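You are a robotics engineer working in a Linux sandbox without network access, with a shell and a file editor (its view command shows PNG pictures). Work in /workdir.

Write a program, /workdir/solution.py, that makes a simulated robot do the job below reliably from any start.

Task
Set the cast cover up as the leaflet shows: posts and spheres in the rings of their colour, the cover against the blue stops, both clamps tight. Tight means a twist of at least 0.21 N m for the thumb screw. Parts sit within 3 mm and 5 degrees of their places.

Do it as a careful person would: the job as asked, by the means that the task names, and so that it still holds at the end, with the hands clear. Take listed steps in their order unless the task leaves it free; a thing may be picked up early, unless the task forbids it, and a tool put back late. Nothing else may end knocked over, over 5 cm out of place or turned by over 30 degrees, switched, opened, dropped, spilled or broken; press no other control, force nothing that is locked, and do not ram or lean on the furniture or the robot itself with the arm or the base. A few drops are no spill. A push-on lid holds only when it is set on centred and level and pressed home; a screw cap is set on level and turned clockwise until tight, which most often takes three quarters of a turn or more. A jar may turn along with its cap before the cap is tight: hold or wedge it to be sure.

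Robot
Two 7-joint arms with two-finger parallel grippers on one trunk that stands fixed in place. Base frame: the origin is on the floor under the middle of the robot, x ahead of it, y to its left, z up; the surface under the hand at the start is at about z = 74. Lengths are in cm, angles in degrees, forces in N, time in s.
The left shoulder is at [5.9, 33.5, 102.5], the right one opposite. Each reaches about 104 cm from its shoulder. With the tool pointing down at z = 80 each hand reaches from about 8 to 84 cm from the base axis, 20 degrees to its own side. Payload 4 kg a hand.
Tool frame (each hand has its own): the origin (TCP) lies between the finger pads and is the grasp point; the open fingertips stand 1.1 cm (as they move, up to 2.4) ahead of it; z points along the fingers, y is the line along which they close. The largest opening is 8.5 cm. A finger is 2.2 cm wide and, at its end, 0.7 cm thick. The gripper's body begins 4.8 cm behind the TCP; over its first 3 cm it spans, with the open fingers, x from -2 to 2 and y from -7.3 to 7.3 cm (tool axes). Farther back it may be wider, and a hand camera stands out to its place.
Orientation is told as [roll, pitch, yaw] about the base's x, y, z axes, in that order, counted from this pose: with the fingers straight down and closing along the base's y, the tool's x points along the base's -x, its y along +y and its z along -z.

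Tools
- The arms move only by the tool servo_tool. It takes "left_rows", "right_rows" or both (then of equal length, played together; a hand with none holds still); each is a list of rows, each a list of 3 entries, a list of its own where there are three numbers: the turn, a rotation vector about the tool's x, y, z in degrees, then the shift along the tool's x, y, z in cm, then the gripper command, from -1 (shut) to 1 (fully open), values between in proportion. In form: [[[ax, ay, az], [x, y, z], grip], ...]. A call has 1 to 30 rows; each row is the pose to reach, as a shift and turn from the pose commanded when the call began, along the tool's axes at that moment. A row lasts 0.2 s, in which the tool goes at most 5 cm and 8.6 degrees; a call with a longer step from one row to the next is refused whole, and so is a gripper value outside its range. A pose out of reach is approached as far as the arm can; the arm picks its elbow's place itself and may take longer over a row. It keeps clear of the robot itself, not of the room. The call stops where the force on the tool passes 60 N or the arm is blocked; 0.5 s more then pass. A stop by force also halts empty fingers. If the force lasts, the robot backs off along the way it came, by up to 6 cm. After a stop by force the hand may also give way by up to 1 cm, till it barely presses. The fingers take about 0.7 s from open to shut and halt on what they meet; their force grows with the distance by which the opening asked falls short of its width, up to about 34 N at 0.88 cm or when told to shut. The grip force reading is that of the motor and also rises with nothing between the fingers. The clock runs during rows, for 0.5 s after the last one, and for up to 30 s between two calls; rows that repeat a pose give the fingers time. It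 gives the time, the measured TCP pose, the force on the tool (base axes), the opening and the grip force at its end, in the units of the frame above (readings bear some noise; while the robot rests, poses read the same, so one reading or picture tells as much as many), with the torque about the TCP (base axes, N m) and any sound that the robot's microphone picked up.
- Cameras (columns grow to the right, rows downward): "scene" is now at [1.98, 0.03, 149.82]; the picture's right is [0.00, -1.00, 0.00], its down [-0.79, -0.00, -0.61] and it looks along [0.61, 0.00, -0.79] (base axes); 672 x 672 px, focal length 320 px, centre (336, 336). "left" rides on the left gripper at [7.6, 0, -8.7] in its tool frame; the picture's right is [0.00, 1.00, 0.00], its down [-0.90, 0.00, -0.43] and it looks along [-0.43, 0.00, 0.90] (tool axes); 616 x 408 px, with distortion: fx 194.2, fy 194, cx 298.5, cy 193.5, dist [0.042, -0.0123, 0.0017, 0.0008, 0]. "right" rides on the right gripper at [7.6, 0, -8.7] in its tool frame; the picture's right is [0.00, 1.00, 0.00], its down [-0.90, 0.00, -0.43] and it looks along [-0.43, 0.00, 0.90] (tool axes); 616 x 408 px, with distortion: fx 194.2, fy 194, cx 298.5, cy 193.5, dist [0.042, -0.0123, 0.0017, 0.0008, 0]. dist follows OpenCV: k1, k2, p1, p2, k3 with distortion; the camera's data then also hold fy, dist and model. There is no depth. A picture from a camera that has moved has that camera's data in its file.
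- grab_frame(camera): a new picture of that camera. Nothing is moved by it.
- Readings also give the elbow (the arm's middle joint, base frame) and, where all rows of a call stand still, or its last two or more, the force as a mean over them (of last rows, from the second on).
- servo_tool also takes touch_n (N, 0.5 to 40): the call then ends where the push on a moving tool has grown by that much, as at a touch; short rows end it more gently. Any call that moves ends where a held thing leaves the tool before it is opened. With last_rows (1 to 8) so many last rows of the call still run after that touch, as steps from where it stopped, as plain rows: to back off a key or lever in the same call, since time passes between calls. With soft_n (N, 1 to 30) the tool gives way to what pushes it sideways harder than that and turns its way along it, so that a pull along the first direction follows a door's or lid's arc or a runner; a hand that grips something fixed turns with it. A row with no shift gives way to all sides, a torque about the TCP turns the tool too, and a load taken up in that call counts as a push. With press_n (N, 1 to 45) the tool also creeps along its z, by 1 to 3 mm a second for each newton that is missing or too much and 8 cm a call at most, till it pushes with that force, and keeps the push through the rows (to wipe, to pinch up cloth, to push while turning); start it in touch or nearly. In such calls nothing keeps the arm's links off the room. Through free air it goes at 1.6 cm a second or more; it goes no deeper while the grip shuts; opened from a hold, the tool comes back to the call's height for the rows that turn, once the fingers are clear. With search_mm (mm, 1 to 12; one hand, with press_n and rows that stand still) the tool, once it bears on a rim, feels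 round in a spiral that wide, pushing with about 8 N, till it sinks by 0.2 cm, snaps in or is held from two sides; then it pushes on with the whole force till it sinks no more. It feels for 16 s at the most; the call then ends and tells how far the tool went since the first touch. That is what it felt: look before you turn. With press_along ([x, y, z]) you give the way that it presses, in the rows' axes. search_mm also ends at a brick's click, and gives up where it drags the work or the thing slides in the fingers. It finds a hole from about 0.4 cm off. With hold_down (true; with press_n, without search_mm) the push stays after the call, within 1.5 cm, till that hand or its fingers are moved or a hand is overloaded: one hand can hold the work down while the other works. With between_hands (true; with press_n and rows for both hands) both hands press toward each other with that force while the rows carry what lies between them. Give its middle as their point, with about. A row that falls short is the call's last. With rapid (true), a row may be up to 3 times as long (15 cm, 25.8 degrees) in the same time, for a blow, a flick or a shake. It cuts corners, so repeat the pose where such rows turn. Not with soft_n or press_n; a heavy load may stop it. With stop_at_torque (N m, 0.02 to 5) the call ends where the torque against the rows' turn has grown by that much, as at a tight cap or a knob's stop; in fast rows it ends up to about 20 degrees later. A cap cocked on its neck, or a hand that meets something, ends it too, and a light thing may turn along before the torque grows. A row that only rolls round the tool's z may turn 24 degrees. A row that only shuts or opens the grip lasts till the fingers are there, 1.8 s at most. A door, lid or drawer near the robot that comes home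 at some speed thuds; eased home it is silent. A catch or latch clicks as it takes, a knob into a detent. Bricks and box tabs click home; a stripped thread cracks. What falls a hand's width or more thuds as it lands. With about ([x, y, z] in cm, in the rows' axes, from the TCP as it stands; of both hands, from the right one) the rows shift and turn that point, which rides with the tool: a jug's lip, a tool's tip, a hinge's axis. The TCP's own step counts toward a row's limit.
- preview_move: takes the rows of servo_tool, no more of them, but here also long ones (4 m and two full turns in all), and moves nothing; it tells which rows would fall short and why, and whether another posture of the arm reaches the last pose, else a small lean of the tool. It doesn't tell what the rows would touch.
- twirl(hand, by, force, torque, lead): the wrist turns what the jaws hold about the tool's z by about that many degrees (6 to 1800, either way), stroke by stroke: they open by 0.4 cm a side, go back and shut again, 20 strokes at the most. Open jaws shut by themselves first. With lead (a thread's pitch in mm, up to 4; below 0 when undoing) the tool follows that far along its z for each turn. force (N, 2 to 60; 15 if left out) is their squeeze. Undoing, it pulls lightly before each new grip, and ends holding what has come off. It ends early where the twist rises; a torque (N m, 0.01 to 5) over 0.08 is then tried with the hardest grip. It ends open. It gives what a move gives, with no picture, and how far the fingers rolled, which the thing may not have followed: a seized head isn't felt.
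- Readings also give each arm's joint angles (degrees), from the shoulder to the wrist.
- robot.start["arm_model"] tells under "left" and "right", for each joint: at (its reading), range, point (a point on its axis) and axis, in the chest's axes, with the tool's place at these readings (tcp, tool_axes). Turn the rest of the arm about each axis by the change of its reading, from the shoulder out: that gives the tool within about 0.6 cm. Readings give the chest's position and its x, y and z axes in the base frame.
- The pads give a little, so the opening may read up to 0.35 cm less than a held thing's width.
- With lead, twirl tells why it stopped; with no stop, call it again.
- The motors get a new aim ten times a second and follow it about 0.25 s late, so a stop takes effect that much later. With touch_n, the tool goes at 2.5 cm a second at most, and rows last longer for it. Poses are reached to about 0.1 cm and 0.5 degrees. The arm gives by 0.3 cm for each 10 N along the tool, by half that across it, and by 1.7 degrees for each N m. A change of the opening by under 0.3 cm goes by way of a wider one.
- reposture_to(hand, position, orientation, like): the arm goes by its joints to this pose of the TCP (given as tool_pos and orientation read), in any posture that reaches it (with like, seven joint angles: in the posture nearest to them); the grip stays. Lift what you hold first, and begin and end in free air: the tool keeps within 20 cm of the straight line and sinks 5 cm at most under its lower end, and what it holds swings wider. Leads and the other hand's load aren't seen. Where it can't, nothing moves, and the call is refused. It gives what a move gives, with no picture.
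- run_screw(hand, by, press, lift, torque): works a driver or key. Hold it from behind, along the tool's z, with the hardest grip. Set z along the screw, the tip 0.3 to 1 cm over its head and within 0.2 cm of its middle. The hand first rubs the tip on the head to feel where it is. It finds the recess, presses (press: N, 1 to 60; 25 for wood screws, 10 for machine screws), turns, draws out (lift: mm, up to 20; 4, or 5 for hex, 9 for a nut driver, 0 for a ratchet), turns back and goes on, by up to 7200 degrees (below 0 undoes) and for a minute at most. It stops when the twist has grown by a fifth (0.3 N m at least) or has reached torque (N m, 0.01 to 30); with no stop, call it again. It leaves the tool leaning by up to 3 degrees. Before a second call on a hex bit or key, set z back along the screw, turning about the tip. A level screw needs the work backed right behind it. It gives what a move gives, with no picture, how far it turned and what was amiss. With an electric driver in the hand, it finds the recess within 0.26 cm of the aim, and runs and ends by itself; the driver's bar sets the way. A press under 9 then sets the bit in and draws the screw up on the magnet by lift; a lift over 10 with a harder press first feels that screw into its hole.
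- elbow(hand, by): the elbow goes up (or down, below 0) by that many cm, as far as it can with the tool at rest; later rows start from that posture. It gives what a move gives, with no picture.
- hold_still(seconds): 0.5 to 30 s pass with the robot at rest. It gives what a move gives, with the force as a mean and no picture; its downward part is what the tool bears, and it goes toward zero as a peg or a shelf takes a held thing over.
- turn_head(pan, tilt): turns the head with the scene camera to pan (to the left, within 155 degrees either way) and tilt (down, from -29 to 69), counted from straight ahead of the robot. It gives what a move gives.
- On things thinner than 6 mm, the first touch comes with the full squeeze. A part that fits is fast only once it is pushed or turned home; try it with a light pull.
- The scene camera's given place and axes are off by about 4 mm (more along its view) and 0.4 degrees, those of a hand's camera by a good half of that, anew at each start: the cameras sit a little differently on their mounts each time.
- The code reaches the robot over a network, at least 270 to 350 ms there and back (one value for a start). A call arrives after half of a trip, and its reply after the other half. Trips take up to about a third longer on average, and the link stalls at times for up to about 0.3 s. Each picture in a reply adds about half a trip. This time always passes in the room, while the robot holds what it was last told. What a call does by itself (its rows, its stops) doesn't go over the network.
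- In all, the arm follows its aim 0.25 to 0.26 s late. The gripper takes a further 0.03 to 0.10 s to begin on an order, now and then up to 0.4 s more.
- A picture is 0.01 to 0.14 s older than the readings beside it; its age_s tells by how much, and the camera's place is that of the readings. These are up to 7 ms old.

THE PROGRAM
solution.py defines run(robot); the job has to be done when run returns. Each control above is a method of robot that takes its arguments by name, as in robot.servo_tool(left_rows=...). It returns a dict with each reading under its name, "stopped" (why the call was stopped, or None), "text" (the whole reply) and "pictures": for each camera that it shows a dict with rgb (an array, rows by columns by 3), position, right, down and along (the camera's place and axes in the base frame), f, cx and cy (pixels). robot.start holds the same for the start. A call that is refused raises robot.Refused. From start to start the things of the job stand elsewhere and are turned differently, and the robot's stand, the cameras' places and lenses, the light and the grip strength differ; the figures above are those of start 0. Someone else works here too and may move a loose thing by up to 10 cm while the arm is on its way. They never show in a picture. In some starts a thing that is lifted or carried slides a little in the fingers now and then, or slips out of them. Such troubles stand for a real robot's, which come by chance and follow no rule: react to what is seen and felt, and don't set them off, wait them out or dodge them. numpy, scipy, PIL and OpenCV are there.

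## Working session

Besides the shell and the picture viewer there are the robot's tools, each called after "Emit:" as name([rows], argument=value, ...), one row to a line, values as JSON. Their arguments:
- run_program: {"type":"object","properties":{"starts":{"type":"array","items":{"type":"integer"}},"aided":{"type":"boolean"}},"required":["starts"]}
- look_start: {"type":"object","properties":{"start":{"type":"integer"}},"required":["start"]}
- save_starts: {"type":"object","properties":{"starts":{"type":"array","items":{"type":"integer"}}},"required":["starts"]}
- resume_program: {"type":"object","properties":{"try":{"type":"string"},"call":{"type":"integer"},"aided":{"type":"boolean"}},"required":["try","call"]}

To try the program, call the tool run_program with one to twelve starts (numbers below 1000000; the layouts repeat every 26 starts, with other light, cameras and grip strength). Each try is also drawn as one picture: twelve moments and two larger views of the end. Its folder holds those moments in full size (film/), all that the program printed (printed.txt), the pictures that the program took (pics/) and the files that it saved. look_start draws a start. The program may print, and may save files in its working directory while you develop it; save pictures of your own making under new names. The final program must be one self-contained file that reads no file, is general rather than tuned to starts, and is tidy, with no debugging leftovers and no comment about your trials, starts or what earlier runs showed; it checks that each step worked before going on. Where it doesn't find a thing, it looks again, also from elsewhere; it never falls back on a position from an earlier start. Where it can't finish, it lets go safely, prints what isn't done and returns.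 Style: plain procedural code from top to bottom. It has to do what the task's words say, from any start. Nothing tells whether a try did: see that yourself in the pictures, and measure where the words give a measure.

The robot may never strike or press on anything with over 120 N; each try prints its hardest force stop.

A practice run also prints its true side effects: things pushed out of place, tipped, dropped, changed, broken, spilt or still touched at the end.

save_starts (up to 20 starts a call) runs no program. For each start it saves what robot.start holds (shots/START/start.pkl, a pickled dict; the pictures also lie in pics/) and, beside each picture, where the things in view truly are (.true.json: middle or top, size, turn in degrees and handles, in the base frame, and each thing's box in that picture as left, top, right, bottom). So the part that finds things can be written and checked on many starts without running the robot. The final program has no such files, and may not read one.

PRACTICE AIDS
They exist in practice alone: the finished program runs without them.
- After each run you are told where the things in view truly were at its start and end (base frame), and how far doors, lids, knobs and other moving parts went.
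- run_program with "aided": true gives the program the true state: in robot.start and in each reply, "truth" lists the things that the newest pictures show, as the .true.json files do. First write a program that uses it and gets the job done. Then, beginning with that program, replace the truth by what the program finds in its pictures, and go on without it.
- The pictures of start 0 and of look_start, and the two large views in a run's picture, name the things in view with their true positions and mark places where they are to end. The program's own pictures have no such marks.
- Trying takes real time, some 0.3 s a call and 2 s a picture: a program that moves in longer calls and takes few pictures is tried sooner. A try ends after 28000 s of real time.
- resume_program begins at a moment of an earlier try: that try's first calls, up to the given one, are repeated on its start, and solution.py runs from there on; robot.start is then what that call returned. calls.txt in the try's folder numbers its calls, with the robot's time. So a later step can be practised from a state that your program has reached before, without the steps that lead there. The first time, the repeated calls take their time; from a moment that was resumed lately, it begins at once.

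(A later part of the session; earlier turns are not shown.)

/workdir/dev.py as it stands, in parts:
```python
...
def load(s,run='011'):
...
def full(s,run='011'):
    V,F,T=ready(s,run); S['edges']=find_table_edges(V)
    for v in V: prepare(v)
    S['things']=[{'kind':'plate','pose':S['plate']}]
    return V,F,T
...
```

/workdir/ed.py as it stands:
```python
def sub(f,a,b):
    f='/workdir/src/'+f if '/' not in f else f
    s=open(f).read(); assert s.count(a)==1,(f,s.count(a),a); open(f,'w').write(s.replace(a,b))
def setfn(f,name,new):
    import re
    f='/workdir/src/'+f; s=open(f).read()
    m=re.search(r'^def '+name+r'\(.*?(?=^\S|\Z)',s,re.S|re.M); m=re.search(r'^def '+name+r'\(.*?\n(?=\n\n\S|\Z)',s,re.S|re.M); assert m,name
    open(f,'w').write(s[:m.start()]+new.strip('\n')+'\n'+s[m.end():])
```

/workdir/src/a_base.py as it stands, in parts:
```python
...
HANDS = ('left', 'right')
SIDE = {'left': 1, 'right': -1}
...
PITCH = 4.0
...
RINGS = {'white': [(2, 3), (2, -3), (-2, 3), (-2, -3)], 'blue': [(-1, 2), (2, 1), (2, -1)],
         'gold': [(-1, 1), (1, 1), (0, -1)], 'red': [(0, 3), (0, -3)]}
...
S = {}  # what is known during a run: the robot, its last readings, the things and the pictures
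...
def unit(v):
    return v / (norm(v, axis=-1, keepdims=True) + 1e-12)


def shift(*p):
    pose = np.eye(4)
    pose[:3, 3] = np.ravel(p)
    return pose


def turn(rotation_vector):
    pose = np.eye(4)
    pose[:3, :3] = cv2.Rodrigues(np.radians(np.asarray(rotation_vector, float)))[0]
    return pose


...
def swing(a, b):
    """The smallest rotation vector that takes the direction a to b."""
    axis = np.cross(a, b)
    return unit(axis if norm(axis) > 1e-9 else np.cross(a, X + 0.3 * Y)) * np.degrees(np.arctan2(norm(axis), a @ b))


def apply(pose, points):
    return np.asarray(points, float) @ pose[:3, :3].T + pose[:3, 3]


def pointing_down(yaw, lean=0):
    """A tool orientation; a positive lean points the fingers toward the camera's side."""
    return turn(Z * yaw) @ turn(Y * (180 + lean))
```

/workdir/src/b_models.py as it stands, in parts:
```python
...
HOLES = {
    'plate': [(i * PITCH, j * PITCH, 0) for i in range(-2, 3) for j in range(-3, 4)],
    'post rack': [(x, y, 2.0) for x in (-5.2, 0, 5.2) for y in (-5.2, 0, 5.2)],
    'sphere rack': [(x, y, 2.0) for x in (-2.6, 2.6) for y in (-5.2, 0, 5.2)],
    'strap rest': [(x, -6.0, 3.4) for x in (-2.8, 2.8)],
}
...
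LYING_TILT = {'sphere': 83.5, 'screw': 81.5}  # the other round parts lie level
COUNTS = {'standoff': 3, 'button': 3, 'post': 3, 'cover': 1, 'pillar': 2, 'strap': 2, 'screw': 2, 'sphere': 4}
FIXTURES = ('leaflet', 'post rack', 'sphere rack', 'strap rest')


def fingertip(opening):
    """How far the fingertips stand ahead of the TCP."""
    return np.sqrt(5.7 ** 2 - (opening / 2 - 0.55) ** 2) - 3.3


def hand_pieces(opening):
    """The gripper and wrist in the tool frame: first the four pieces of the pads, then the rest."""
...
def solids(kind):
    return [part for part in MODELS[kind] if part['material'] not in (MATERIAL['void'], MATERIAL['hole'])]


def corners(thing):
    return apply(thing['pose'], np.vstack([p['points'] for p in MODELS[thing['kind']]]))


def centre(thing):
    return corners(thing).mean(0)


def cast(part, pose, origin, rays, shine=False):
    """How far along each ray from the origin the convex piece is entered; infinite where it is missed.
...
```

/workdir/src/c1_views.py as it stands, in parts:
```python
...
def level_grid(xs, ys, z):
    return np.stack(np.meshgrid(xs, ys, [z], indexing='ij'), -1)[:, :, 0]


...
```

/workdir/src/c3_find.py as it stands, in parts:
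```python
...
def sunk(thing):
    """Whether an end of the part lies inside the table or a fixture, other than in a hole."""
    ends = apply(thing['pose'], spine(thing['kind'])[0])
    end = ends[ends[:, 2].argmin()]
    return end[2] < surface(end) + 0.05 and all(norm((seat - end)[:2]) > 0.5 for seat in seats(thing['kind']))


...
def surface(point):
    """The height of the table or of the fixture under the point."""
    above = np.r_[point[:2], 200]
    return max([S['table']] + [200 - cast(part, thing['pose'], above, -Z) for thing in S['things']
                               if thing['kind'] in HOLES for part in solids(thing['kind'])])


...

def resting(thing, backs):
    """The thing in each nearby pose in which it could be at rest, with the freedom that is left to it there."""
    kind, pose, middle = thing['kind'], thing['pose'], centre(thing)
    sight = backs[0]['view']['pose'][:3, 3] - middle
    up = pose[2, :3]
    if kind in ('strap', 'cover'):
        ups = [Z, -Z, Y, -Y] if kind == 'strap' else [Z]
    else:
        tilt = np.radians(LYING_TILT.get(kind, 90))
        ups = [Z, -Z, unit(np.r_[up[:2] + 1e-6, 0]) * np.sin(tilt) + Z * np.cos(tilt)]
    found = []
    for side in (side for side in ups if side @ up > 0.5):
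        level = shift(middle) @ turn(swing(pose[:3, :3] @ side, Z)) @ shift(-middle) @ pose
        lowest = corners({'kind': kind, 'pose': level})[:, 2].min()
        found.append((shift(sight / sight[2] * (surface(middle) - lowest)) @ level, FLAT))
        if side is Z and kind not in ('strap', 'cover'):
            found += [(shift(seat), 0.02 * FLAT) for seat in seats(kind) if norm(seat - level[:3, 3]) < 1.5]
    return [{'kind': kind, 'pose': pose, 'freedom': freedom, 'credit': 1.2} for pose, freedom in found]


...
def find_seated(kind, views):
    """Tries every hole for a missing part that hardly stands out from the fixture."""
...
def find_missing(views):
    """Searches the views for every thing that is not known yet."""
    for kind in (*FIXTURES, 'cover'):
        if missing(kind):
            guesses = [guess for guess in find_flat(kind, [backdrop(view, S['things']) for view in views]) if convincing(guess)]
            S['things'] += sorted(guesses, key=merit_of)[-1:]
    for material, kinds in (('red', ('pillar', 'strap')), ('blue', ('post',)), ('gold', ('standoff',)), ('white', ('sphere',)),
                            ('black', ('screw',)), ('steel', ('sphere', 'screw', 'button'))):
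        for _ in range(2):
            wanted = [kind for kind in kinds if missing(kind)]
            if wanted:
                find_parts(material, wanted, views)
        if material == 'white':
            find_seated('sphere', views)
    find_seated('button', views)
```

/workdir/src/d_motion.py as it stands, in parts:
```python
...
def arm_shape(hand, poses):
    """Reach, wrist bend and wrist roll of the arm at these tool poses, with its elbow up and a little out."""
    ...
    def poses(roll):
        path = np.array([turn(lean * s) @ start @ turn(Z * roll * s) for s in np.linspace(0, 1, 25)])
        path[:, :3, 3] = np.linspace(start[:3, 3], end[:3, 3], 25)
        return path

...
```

View /workdir/v/b.png

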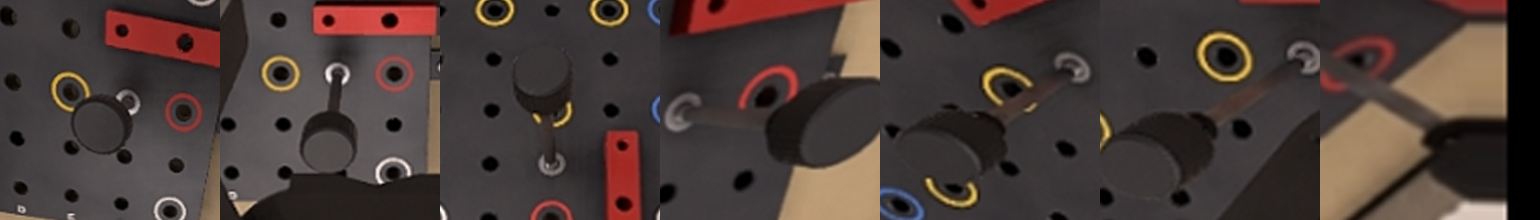

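View /workdir/v/a.png

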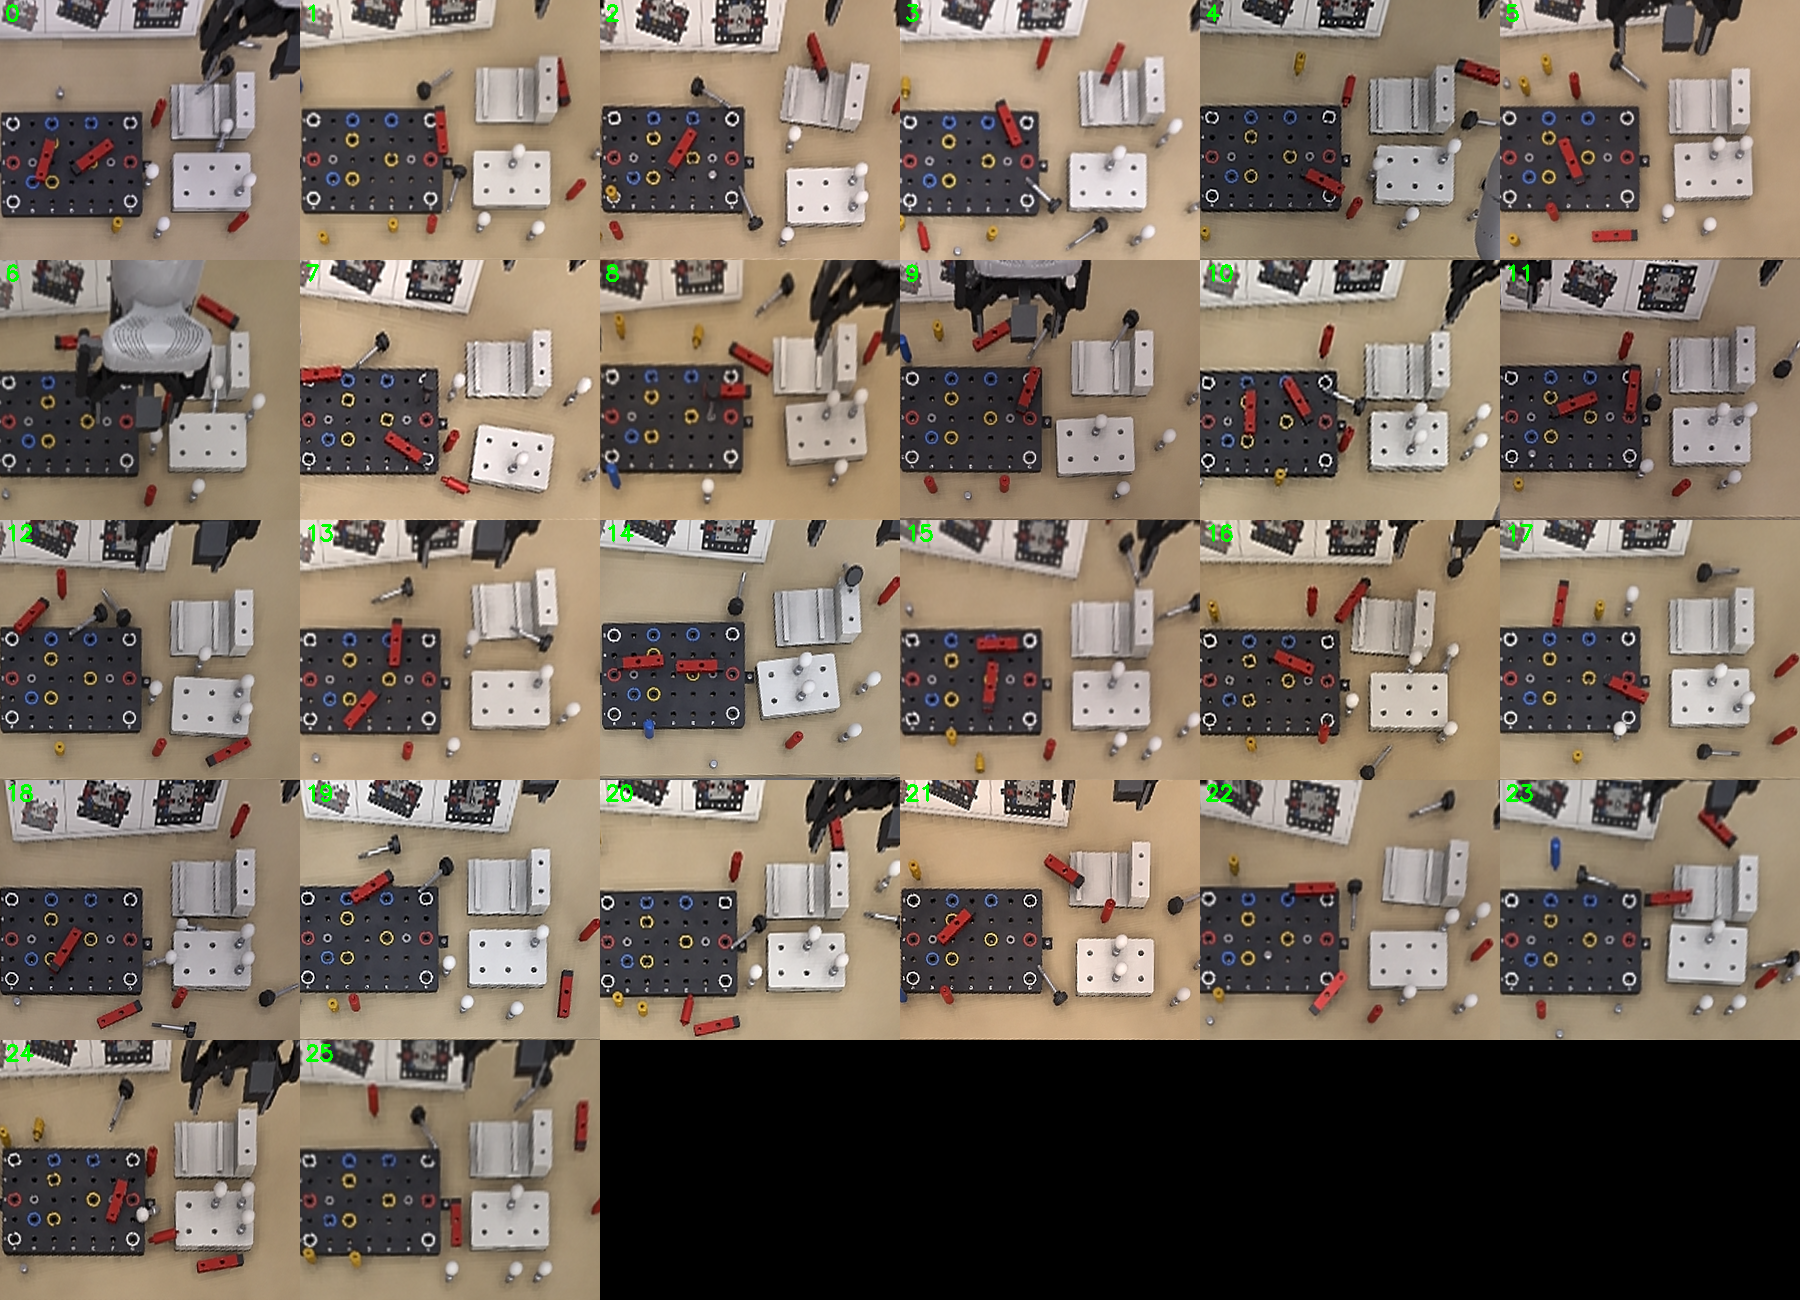

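```bash
cd /workdir; export OMP_NUM_THREADS=1; cat > p.py <<'E'
from ed import *
sub('b_models.py',"FIXTURES = (","ROUND = ('standoff', 'button', 'post', 'pillar', 'screw', 'sphere')\nFIXTURES = (")
sub('b_models.py',"""

def fingertip(""",'''

def in_rings(colour, height=0.0):
    return [shift(i * PITCH, j * PITCH, height) for i, j in RINGS[colour]]


# The leaflet's steps in their order, with the places of the parts in the plate's frame.
PLACES = {
    'standoff': in_rings('gold'),
    'button': in_rings('gold', 2.5),
    'post': in_rings('blue'),
    'cover': [shift(0.8, 0.2, 3.75)],
    'pillar': in_rings('red'),
    'strap': [place @ turn(Z * yaw) for place, yaw in zip(in_rings('red', 4.4), (-90, 90))],
    'screw': [shift(0, side * 2 * PITCH, 5.6) for side in (1, -1)],
    'sphere': in_rings('white'),
}


def fingertip(''')
setfn('c3_find.py','seats','''
def places(kind):
    return [S['plate'] @ place for place in PLACES[kind]]


def seats(kind):
    """The points at which a round part may sit in a hole."""
    holes = {**HOLES, 'standoff': [(0, 0, 2.5)] * (kind == 'button')}
    points = [apply(thing['pose'], hole) for thing in S['things'] for hole in holes.get(thing['kind'], [])]
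    return [np.r_[point[:2], S['table'] + 7.2] for point in points] if kind == 'screw' else points
''')
setfn('c3_find.py','resting','''
def resting(thing, backs):
    """The thing in each nearby pose in which it could be at rest, with the freedom that is left to it there."""
    kind, pose, middle = thing['kind'], thing['pose'], centre(thing)
    sight = backs[0]['view']['pose'][:3, 3] - middle
    up, tilt = pose[2, :3], np.radians(LYING_TILT.get(kind, 90))
    ups = {'cover': [Z], 'strap': [Z, -Z, Y, -Y]}.get(kind, [Z, -Z, unit(np.r_[up[:2] + 1e-6, 0]) * np.sin(tilt) + Z * np.cos(tilt)])
    found = []
    for side in (side for side in ups if side @ up > 0.5):
        level = shift(middle) @ turn(swing(pose[:3, :3] @ side, Z)) @ shift(-middle) @ pose
        lowest = corners({'kind': kind, 'pose': level})[:, 2].min()
        found.append((shift(sight / sight[2] * (surface(middle) - lowest)) @ level, FLAT))
    if kind not in ROUND:
        found += [(place, FLAT) for place in places(kind) if norm(centre({'kind': kind, 'pose': place}) - middle) < 1.5]
    elif up[2] > 0.7:
        freedom = np.diag([0.1, 0.1, 1, 2, 2, 0]) if kind == 'screw' else 0.02 * FLAT
        found += [(shift(seat), freedom) for seat in seats(kind) if norm(seat - pose[:3, 3]) < 1.5]
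    return [{'kind': kind, 'pose': pose, 'freedom': freedom, 'credit': 1.2} for pose, freedom in found]
''')
sub('c3_find.py',"""    return end[2] < surface(end) + 0.05 and all(""","""    return end[2] < surface(end) + 0.05 and all(""")
sub('c3_find.py',"""        if material == 'white':
            find_seated('sphere', views)
    find_seated('button', views)
""","""        if len(kinds) == 1 or material == 'steel':
            find_seated(kinds[-1], views)
""")
E
python p.py
cat > src/e_plan.py <<'E'


# ---------------------------------------------------------------- planning grasps

CELL = 0.1
MAP_CORNER, MAP_SHAPE = np.array([10, -85]), (1100, 1700)
TIGHT, EASY, BODY, TRAVEL = 0.2, 0.4, 0.6, 2.0  # sideways margins of the height maps
BACK_OFF = 9.0  # how far a hand stands back from a grasp to look at it

# Where the pads may hold a part: a frame whose y is the closing line, the width there, and a stretch of its z.
HOLDS = {
    'standoff': [(np.eye(4), 2.0, 0, 2.4)],
    'button': [(np.eye(4), 1.6, 0, 1.0)],
    'post': [(np.eye(4), 2.0, 0, 4.7)],
    'pillar': [(np.eye(4), 2.0, 0, 4.4)],
    'sphere': [(np.eye(4), 2.5, 3.6, 4.5)],
    'screw': [(np.eye(4), 3.0, 0.9, 2.3)],
    'cover': [(shift(-0.8, -0.2, 0) @ turn(Z * yaw), 4.0, 2.2, 3.5) for yaw in range(0, 360, 15)],
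    'strap': [(shift(x, 0, 0.6) @ turn(X * roll) @ turn(Z * yaw), width, -half, half) for x in (1, 2, 3, 4.5, 6) for yaw in (0, 180)
              for roll, width, half in ((0, 2.0, 0.6), (90, 1.2, 1.0), (-90, 1.2, 1.0))],
}
# How far a part goes into its place, and how much of that way it may fall once it is let go.
ENTRY = {'standoff': (1.3, 0.5), 'button': (0.85, 0.3), 'post': (1.3, 0.5), 'pillar': (1.3, 0.5), 'sphere': (1.3, 0.5),
         'strap': (0.8, 0.2), 'screw': (6.4, 0.0), 'cover': (1.2, 0.0)}


def skin(pieces, spacing):
    """Points all over the surface of the pieces."""
    found = []
    for part in pieces:
        axes = [np.linspace(a, b, int(np.ceil((b - a) / spacing)) + 1) for a, b in zip(part['points'].min(0), part['points'].max(0))]
        grid = np.stack(np.meshgrid(*axes), -1).reshape(-1, 3)
        outside = (grid @ part['planes'][:, :3].T + part['planes'][:, 3]).max(1)
        found += [part['points'], grid[(outside < 0.01) & (outside > -0.7 * spacing)]]
    return np.vstack(found)


@cache
def hand_skin(opening):
    """Points on the pads and points on the rest of the hand."""
    pieces = hand_pieces(opening)
    return skin(pieces[:4], 0.45), skin(pieces[4:], 1.2)


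@cache
def part_skin(kind):
    return skin(solids(kind), 0.4)


def without(*things):
    return [other for other in S['things'] if not any(other is thing for thing in things)]


def terrain(things):
    """Height maps of the table with these things on it, one for each margin."""
    heights = np.full(MAP_SHAPE, S['table'], np.float32)
    for thing in things:
        for part in solids(thing['kind']):
            cells = (apply(thing['pose'], part['points'])[:, :2] - MAP_CORNER) / CELL
            low, high = np.floor(cells.min(0)).astype(int).clip(0), np.minimum(np.ceil(cells.max(0)).astype(int) + 1, MAP_SHAPE)
            grid = level_grid(*[corner + CELL * np.arange(a, b) for corner, a, b in zip(MAP_CORNER, low, high)], 0)
            eye = np.r_[thing['pose'][:2, 3], 1e5]
            window = heights[low[0]:high[0], low[1]:high[1]]
            window[:] = np.maximum(window, 1e5 - cast(part, thing['pose'], eye, (grid - eye) / 1e5))
    disc = cv2.getStructuringElement(cv2.MORPH_ELLIPSE, (5, 5))
    maps = {}
    for margin in TIGHT, EASY, BODY:
        heights = maps[margin] = cv2.dilate(heights, disc)
    maps[TRAVEL] = cv2.dilate(heights, np.ones((25, 25)))
    return maps


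def headroom(points, poses, heights):
    """For each pose, how far the lowest of the points that ride with it keeps above the map."""
    spots = poses[..., :3, :3] @ points.T + poses[..., :3, 3:]
    rows, columns = (((spots[..., i, :] - MAP_CORNER[i]) / CELL + 0.5).astype(int).clip(0, MAP_SHAPE[i] - 1) for i in (0, 1))
    return (spots[..., 2, :] - heights[rows, columns]).min(-1)


def beyond(value, low, high):
    return np.maximum(np.maximum(low - value, value - high), 0)


def angle_between(poses, pose):
    return np.degrees(np.arccos(np.clip(((poses[..., :3, :3] * pose[:3, :3]).sum((-1, -2)) - 1) / 2, -1, 1)))


def strain(hand, poses):
    """A cost for how awkward these tool poses are for the arm; infinite where it is not to take them."""
    reach, bend, roll = arm_shape(hand, poses)
    lean = np.degrees(np.arccos(np.clip(-poses[..., 2, 2], -1, 1)))
    cost = (beyond(reach, 38, 62) / 6) ** 2 + (beyond(bend, 40, 90) / 15) ** 2 + (beyond(roll, -90, 90) / 45) ** 2 + (lean / 60) ** 2
    for other, failed in S['failures']:
        cost = cost + 1.5 * (other == hand) * (angle_between(poses, failed) < 25) * (norm(poses[..., :3, 3] - failed[:3, 3], axis=-1) < 3)
    return np.where(beyond(reach, 30, 69) + beyond(bend, 24, 108) + beyond(roll, -148, 148) + beyond(lean, 0, 66) > 0, np.inf, cost)


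@cache
def grips(kind):
    """Tool poses in the part's frame that hold it, their widths, and a cost for how poor each hold is."""
    found = []
    for frame, width, low, high in HOLDS[kind]:
        line = np.linspace(low, high, 20)[:, None] * Z
        across = np.arange(-6, 7) * 0.25 if kind in ROUND else [0]
        tips = np.array([(x, 0, z) for x in across for z in np.arange(low - 1.35, high + 0.5, 0.15)])
        for lean in {'cover': (-10, 0, 10), 'strap': range(-40, 41, 10)}.get(kind, range(-150, 151, 10)):
            attitude = pointing_down(0, lean)
            x, _, z = np.moveaxis((line - tips[:, None]) @ attitude[:3, :3], -1, 0)
            inside = np.clip(np.minimum(1.1 - abs(x), np.minimum(-z, 3.6 + z)) / 0.35, 0, 1)
            share = np.minimum(inside.mean(1) * max(1, (high - low) / 2.6), 1)
            x, z = ((inside * value).sum(1) / (inside.sum(1) + 1e-9) for value in (x, z))
            costs = 4 * (1 - share) ** 2 + 0.6 * x ** 2 + 0.3 * (z + 1.2) ** 2 + 0.1 * abs(frame[0, 3] - 2) * (kind == 'strap')
            backmost = ((apply(inv(frame), part_skin(kind)) @ attitude[:3, 2]).min() - tips @ attitude[:3, 2])
            good = (share > 0.22) & (backmost > -5.5) & ((tips[:, 2] > low - 0.1) | (kind != 'cover'))
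            found += [(frame @ shift(tip) @ attitude @ shift(-fingertip(width) * Z), width, cost) for tip, cost in zip(tips[good], costs[good])]
    return [np.array(column) for column in zip(*found)]


def spun(kind, pose):
    """The pose, and for a round part the same place with the part turned about its axis."""
    if kind not in ROUND:
        return pose[None]
    return np.array([pose @ turn(Z * angle) for angle in range(0, 360, 15)])


def squared(thing):
    """The thing's pose, so chosen among those that look alike that its y is level or its z points up."""
    pose = thing['pose']
    if thing['kind'] in ROUND:
        return pose @ turn(Z * np.degrees(np.arctan2(pose[2, 1], pose[2, 0])))
    return pose @ shift(1.2 * Z) @ turn(X * 180) if thing['kind'] == 'strap' and pose[2, 2] < 0 else pose


def rough_costs(hand, poses, widths, maps, slack):
    """The arm's strain at each pose, where at least the corners of the fingertips are free."""
    costs = strain(hand, poses) + 2 * poses[..., 2, 1] ** 2
    for width in np.unique(widths):
        tips = np.array([(x, side * y, fingertip(width)) for x in (-1.1, 0, 1.1) for side in (-1, 1) for y in (width / 2, width / 2 + 1)])
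        chosen = np.isfinite(costs) & (widths == width)
        costs[chosen] += np.where(headroom(tips, poses[chosen], maps[TIGHT]) + slack > 0.13, 0, np.inf)
    return costs


def best_stance(poses, costs, width, maps, slack):
    """The best of these tool poses at which the hand has room to close and open: cost, pose and opening."""
    best = np.inf, None, None
    for i in np.argsort(costs):
        if costs[i] >= best[0]:
            break
        way = np.array([poses[i] @ shift(-back * Z) for back in (0, 1.5, 4, BACK_OFF)])
        for gap, margin, penalty in (0.9, EASY, 0), (0.5, EASY, 0.3), (0.4, TIGHT, 1), (0.25, TIGHT, 2):
            pads, body = hand_skin(width + 2 * gap)
            room = min(headroom(hand_skin(width)[0], poses[i], maps[margin]), headroom(pads, way, maps[margin]).min())
            cost = costs[i] + penalty + 3 * beyond(room, 0.25, np.inf)
            if room + slack > 0.13 and cost < best[0] and headroom(body, way, maps[BODY]).min() + slack > 0.4:
                best = cost, poses[i], width + 2 * gap
            if best[0] <= costs[i] + penalty:
                break
    return best


def slack_at(kind, goal):
    """How far above its goal a part may be let go."""
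    return ENTRY[kind][1] if goal['hole'] else 0.4


def plan_move(hand, thing, goal, maps):
    """The best way for the hand to take the thing and set it at the goal; its cost is infinite if there is none."""
    kind, slack = thing['kind'], slack_at(thing['kind'], goal)
    holds, widths, hold_costs = grips(kind)
    picks, puts = (spun(kind, pose) @ holds[:, None] for pose in (squared(thing), goal['pose']))
    pick_costs = rough_costs(hand, picks, widths[:, None], maps, 0)
    usable = np.flatnonzero(np.isfinite(pick_costs).any(1))
    put_costs = np.full_like(pick_costs, np.inf)
    put_costs[usable] = rough_costs(hand, puts[usable], widths[usable, None], maps, slack)
    bounds = hold_costs + pick_costs.min(1) + put_costs.min(1)
    best, order = {'cost': np.inf}, np.argsort(bounds)
    for i in order[np.unique(np.geomspace(1, max(1, np.isfinite(bounds).sum()), 200).astype(int)) - 1]:
        if bounds[i] >= best['cost'] - 0.1:
            break
        pick_cost, pick, opening = best_stance(picks[i], pick_costs[i], widths[i], maps, 0)
        if pick is not None:
            put_cost, put, _ = best_stance(puts[i], put_costs[i], widths[i], maps, slack)
            if hold_costs[i] + pick_cost + put_cost < best['cost']:
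                best = {'cost': hold_costs[i] + pick_cost + put_cost, 'hand': hand, 'thing': thing, 'goal': goal,
                        'pick': pick, 'opening': opening, 'width': widths[i], 'put': put}
    return best


def best_move(pairs, enough=3.0, absent=()):
    """The cheapest plan among these pairs of thing and goal; the search ends at one that is good enough."""
    best = {'cost': np.inf}
    for thing, goal in pairs:
        maps = terrain(without(thing, *absent))
        aside = centre(thing)[1] - S['plate'][1, 3]
        for hand in sorted(HANDS, key=lambda hand: -SIDE[hand] * aside):
            if SIDE[hand] * aside > -20 and best['cost'] > enough:
                best = min(best, plan_move(hand, thing, goal, maps), key=lambda plan: plan['cost'])
        if best['cost'] <= enough:
            break
    return best
E
cat > t11.py <<'E'
from dev import *
def lean(p): return np.degrees(np.arccos(-p[2,2]))*np.sign(p[2,0]+1e-9)
for s in eval(sys.argv[1]):
    load(s); S['things']=pickle.load(open(f'v/things{s}.pkl','rb')); S['failures']=[]; print('==',s,S['plate'][:2,3])
    for kind in PLACES:
        goals=[{'pose':p,'hole':True} for p in places(kind)]; todo=[t for t in S['things'] if t['kind']==kind]
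        while todo:
            t0=time.time(); pairs=sorted([(t,g) for t in todo for g in goals],key=lambda tg:norm(centre(tg[0])-tg[1]['pose'][:3,3]))
            p=best_move(pairs)
            if p['cost']<np.inf:
                t,g=p['thing'],p['goal']
                if p['cost']>float(sys.argv[2]): print('  %-9s t%3.0f %-5s cost %.1f lean %3.0f %3.0f gap %.2f'%(kind,tilt(t),p['hand'],p['cost'],lean(p['pick']),lean(p['put']),(p['opening']-p['width'])/2),np.round(arm_shape(p['hand'],p['pick'])),np.round(arm_shape(p['hand'],p['put'])),(centre(t)-S['plate'][:3,3])[:2].round(),'%.1f s'%(time.time()-t0))
            else:
                t,g=pairs[0]; print('  %-9s t%3.0f NONE'%(kind,tilt(t)),(centre(t)-S['plate'][:3,3])[:2].round(),'%.1f s'%(time.time()-t0))
            t['pose']=g['pose']; todo=[x for x in todo if x is not t]; goals=[x for x in goals if x is not g]
E
python t11.py "[1,0]" 0
```

```text
== 1 [46.98  5.94]
  standoff  t  0 right cost 0.2 lean   0   0 gap 0.90 [45. 42.  6.] [58. 56. 71.] [-14.  -4.] 0.8 s
  standoff  t  0 left  cost 0.4 lean -10 -10 gap 0.90 [ 36.  42. -38.] [50. 51. 64.] [-16.  10.] 0.5 s
  standoff  t  0 left  cost 0.8 lean -20 -20 gap 0.90 [ 36.  48. -33.] [44. 42. 73.] [-17.  26.] 0.4 s
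  button    t  0 left  cost 1.4 lean -10 -10 gap 0.90 [36. 44.  8.] [ 50.  55. -51.] [-9. 19.] 0.8 s
  button    t  0 left  cost 0.9 lean   0   0 gap 0.90 [ 44.  41. -88.] [52. 52. 81.] [ 1. 40.] 0.9 s
  button    t 90 NONE [ 8. 20.] 0.2 s
  post      t  0 left  cost 0.0 lean   0   0 gap 0.90 [58. 58. 32.] [55. 55. 86.] [15. 15.] 0.5 s
  post      t 90 left  cost 3.6 lean -30  60 gap 0.90 [63. 89. -1.] [ 57.  58. 129.] [ 5. 27.] 0.9 s
  post      t 90 NONE [10. 30.] 0.2 s
  cover     t  0 left  cost 0.2 lean   0   0 gap 0.90 [ 60.  60. -14.] [ 51.  54. -90.] [19. 35.] 0.1 s
  pillar    t  0 right cost 0.0 lean   0   0 gap 0.90 [ 39.  39. -38.] [50. 49. 62.] [-14. -12.] 0.3 s
  pillar    t  3 right cost 0.1 lean   8  10 gap 0.90 [ 38.  40. -98.] [61. 53. 28.] [ -7. -41.] 0.2 s
  strap     t  0 right cost 0.8 lean   0   0 gap 0.90 [53. 51. 50.] [ 52.  54. -28.] [  4. -14.] 0.2 s
  strap     t  7 NONE [ 18. -39.] 0.1 s
  screw     t 82 right cost 1.9 lean  22 -60 gap 0.50 [ 61.  66. 118.] [49. 50. 43.] [ 16. -13.] 0.5 s
  screw     t 82 NONE [ -5. -17.] 0.3 s
  sphere    t  0 right cost 0.1 lean -10 -10 gap 0.90 [39. 48. 30.] [ 40.  40. -84.] [-14. -22.] 0.2 s
  sphere    t  0 right cost 0.0 lean   0   0 gap 0.90 [42. 44. 51.] [57. 58. 51.] [ -1. -28.] 0.1 s
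  sphere    t  0 right cost 0.2 lean -20 -20 gap 0.90 [38. 53. 29.] [ 57.  57. -77.] [-16. -33.] 0.1 s
  sphere    t  0 right cost 0.3 lean  20  20 gap 0.90 [  46.   44. -100.] [61. 42. 27.] [  1. -46.] 0.1 s
== 0 [51.97 -4.05]
  standoff  t  0 right cost 2.1 lean   0   0 gap 0.90 [ 40.  39. -82.] [53. 52. 55.] [-13.  -9.] 0.8 s
  standoff  t  0 left  cost 2.0 lean   0   0 gap 0.90 [49. 48. 62.] [61. 62. 83.] [ 2. 44.] 1.1 s
  standoff  t180 NONE [-15.  17.] 0.2 s
  button    t  0 left  cost 4.9 lean -20 -20 gap 0.40 [ 61.  76. -25.] [54. 53. 80.] [ 3. 32.] 1.5 s
  button    t 90 NONE [15.  2.] 0.4 s
  post      t  0 left  cost 0.0 lean   0   0 gap 0.90 [51. 50. 29.] [52. 52. 74.] [ 3. 26.] 0.2 s
  post      t  0 left  cost 0.1 lean  10  10 gap 0.90 [46. 40. 62.] [ 59.  50. -25.] [-1. 28.] 0.2 s
  post      t  0 left  cost 0.1 lean  10  10 gap 0.90 [61. 60. 84.] [63. 55. -9.] [14. 39.] 0.2 s
  cover     t  0 left  cost 0.2 lean   0   0 gap 0.90 [ 60.  60. -51.] [ 61.  65. -87.] [14. 27.] 0.1 s
  pillar    t  0 right cost 0.0 lean   0   0 gap 0.90 [ 57.  56. -12.] [50. 49. 49.] [  9. -17.] 0.2 s
  pillar    t  0 right cost 0.1 lean -10 -10 gap 0.90 [39. 42. 61.] [ 61.  63. -80.] [-13. -33.] 0.2 s
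  strap     t  0 NONE [-1.  6.] 0.2 s
  strap     t180 NONE [ 1. -5.] 0.1 s
  screw     t 82 right cost 4.2 lean -26  60 gap 0.40 [ 65.  64. -46.] [  62.   72. -122.] [ 25. -35.] 0.5 s
  screw     t 82 NONE [ 18. -30.] 0.1 s
  sphere    t  0 right cost 0.0 lean   0   0 gap 0.90 [45. 45. 71.] [43. 44. 60.] [ -4. -15.] 0.1 s
  sphere    t  0 right cost 0.1 lean -10 -10 gap 0.90 [40. 50. 21.] [60. 64. 72.] [-15. -18.] 0.2 s
  sphere    t  0 right cost 0.0 lean   0   0 gap 0.90 [41. 42. 31.] [57. 58. 69.] [ -7. -34.] 0.3 s
  sphere    t 72 NONE [  5. -31.] 0.1 s
```

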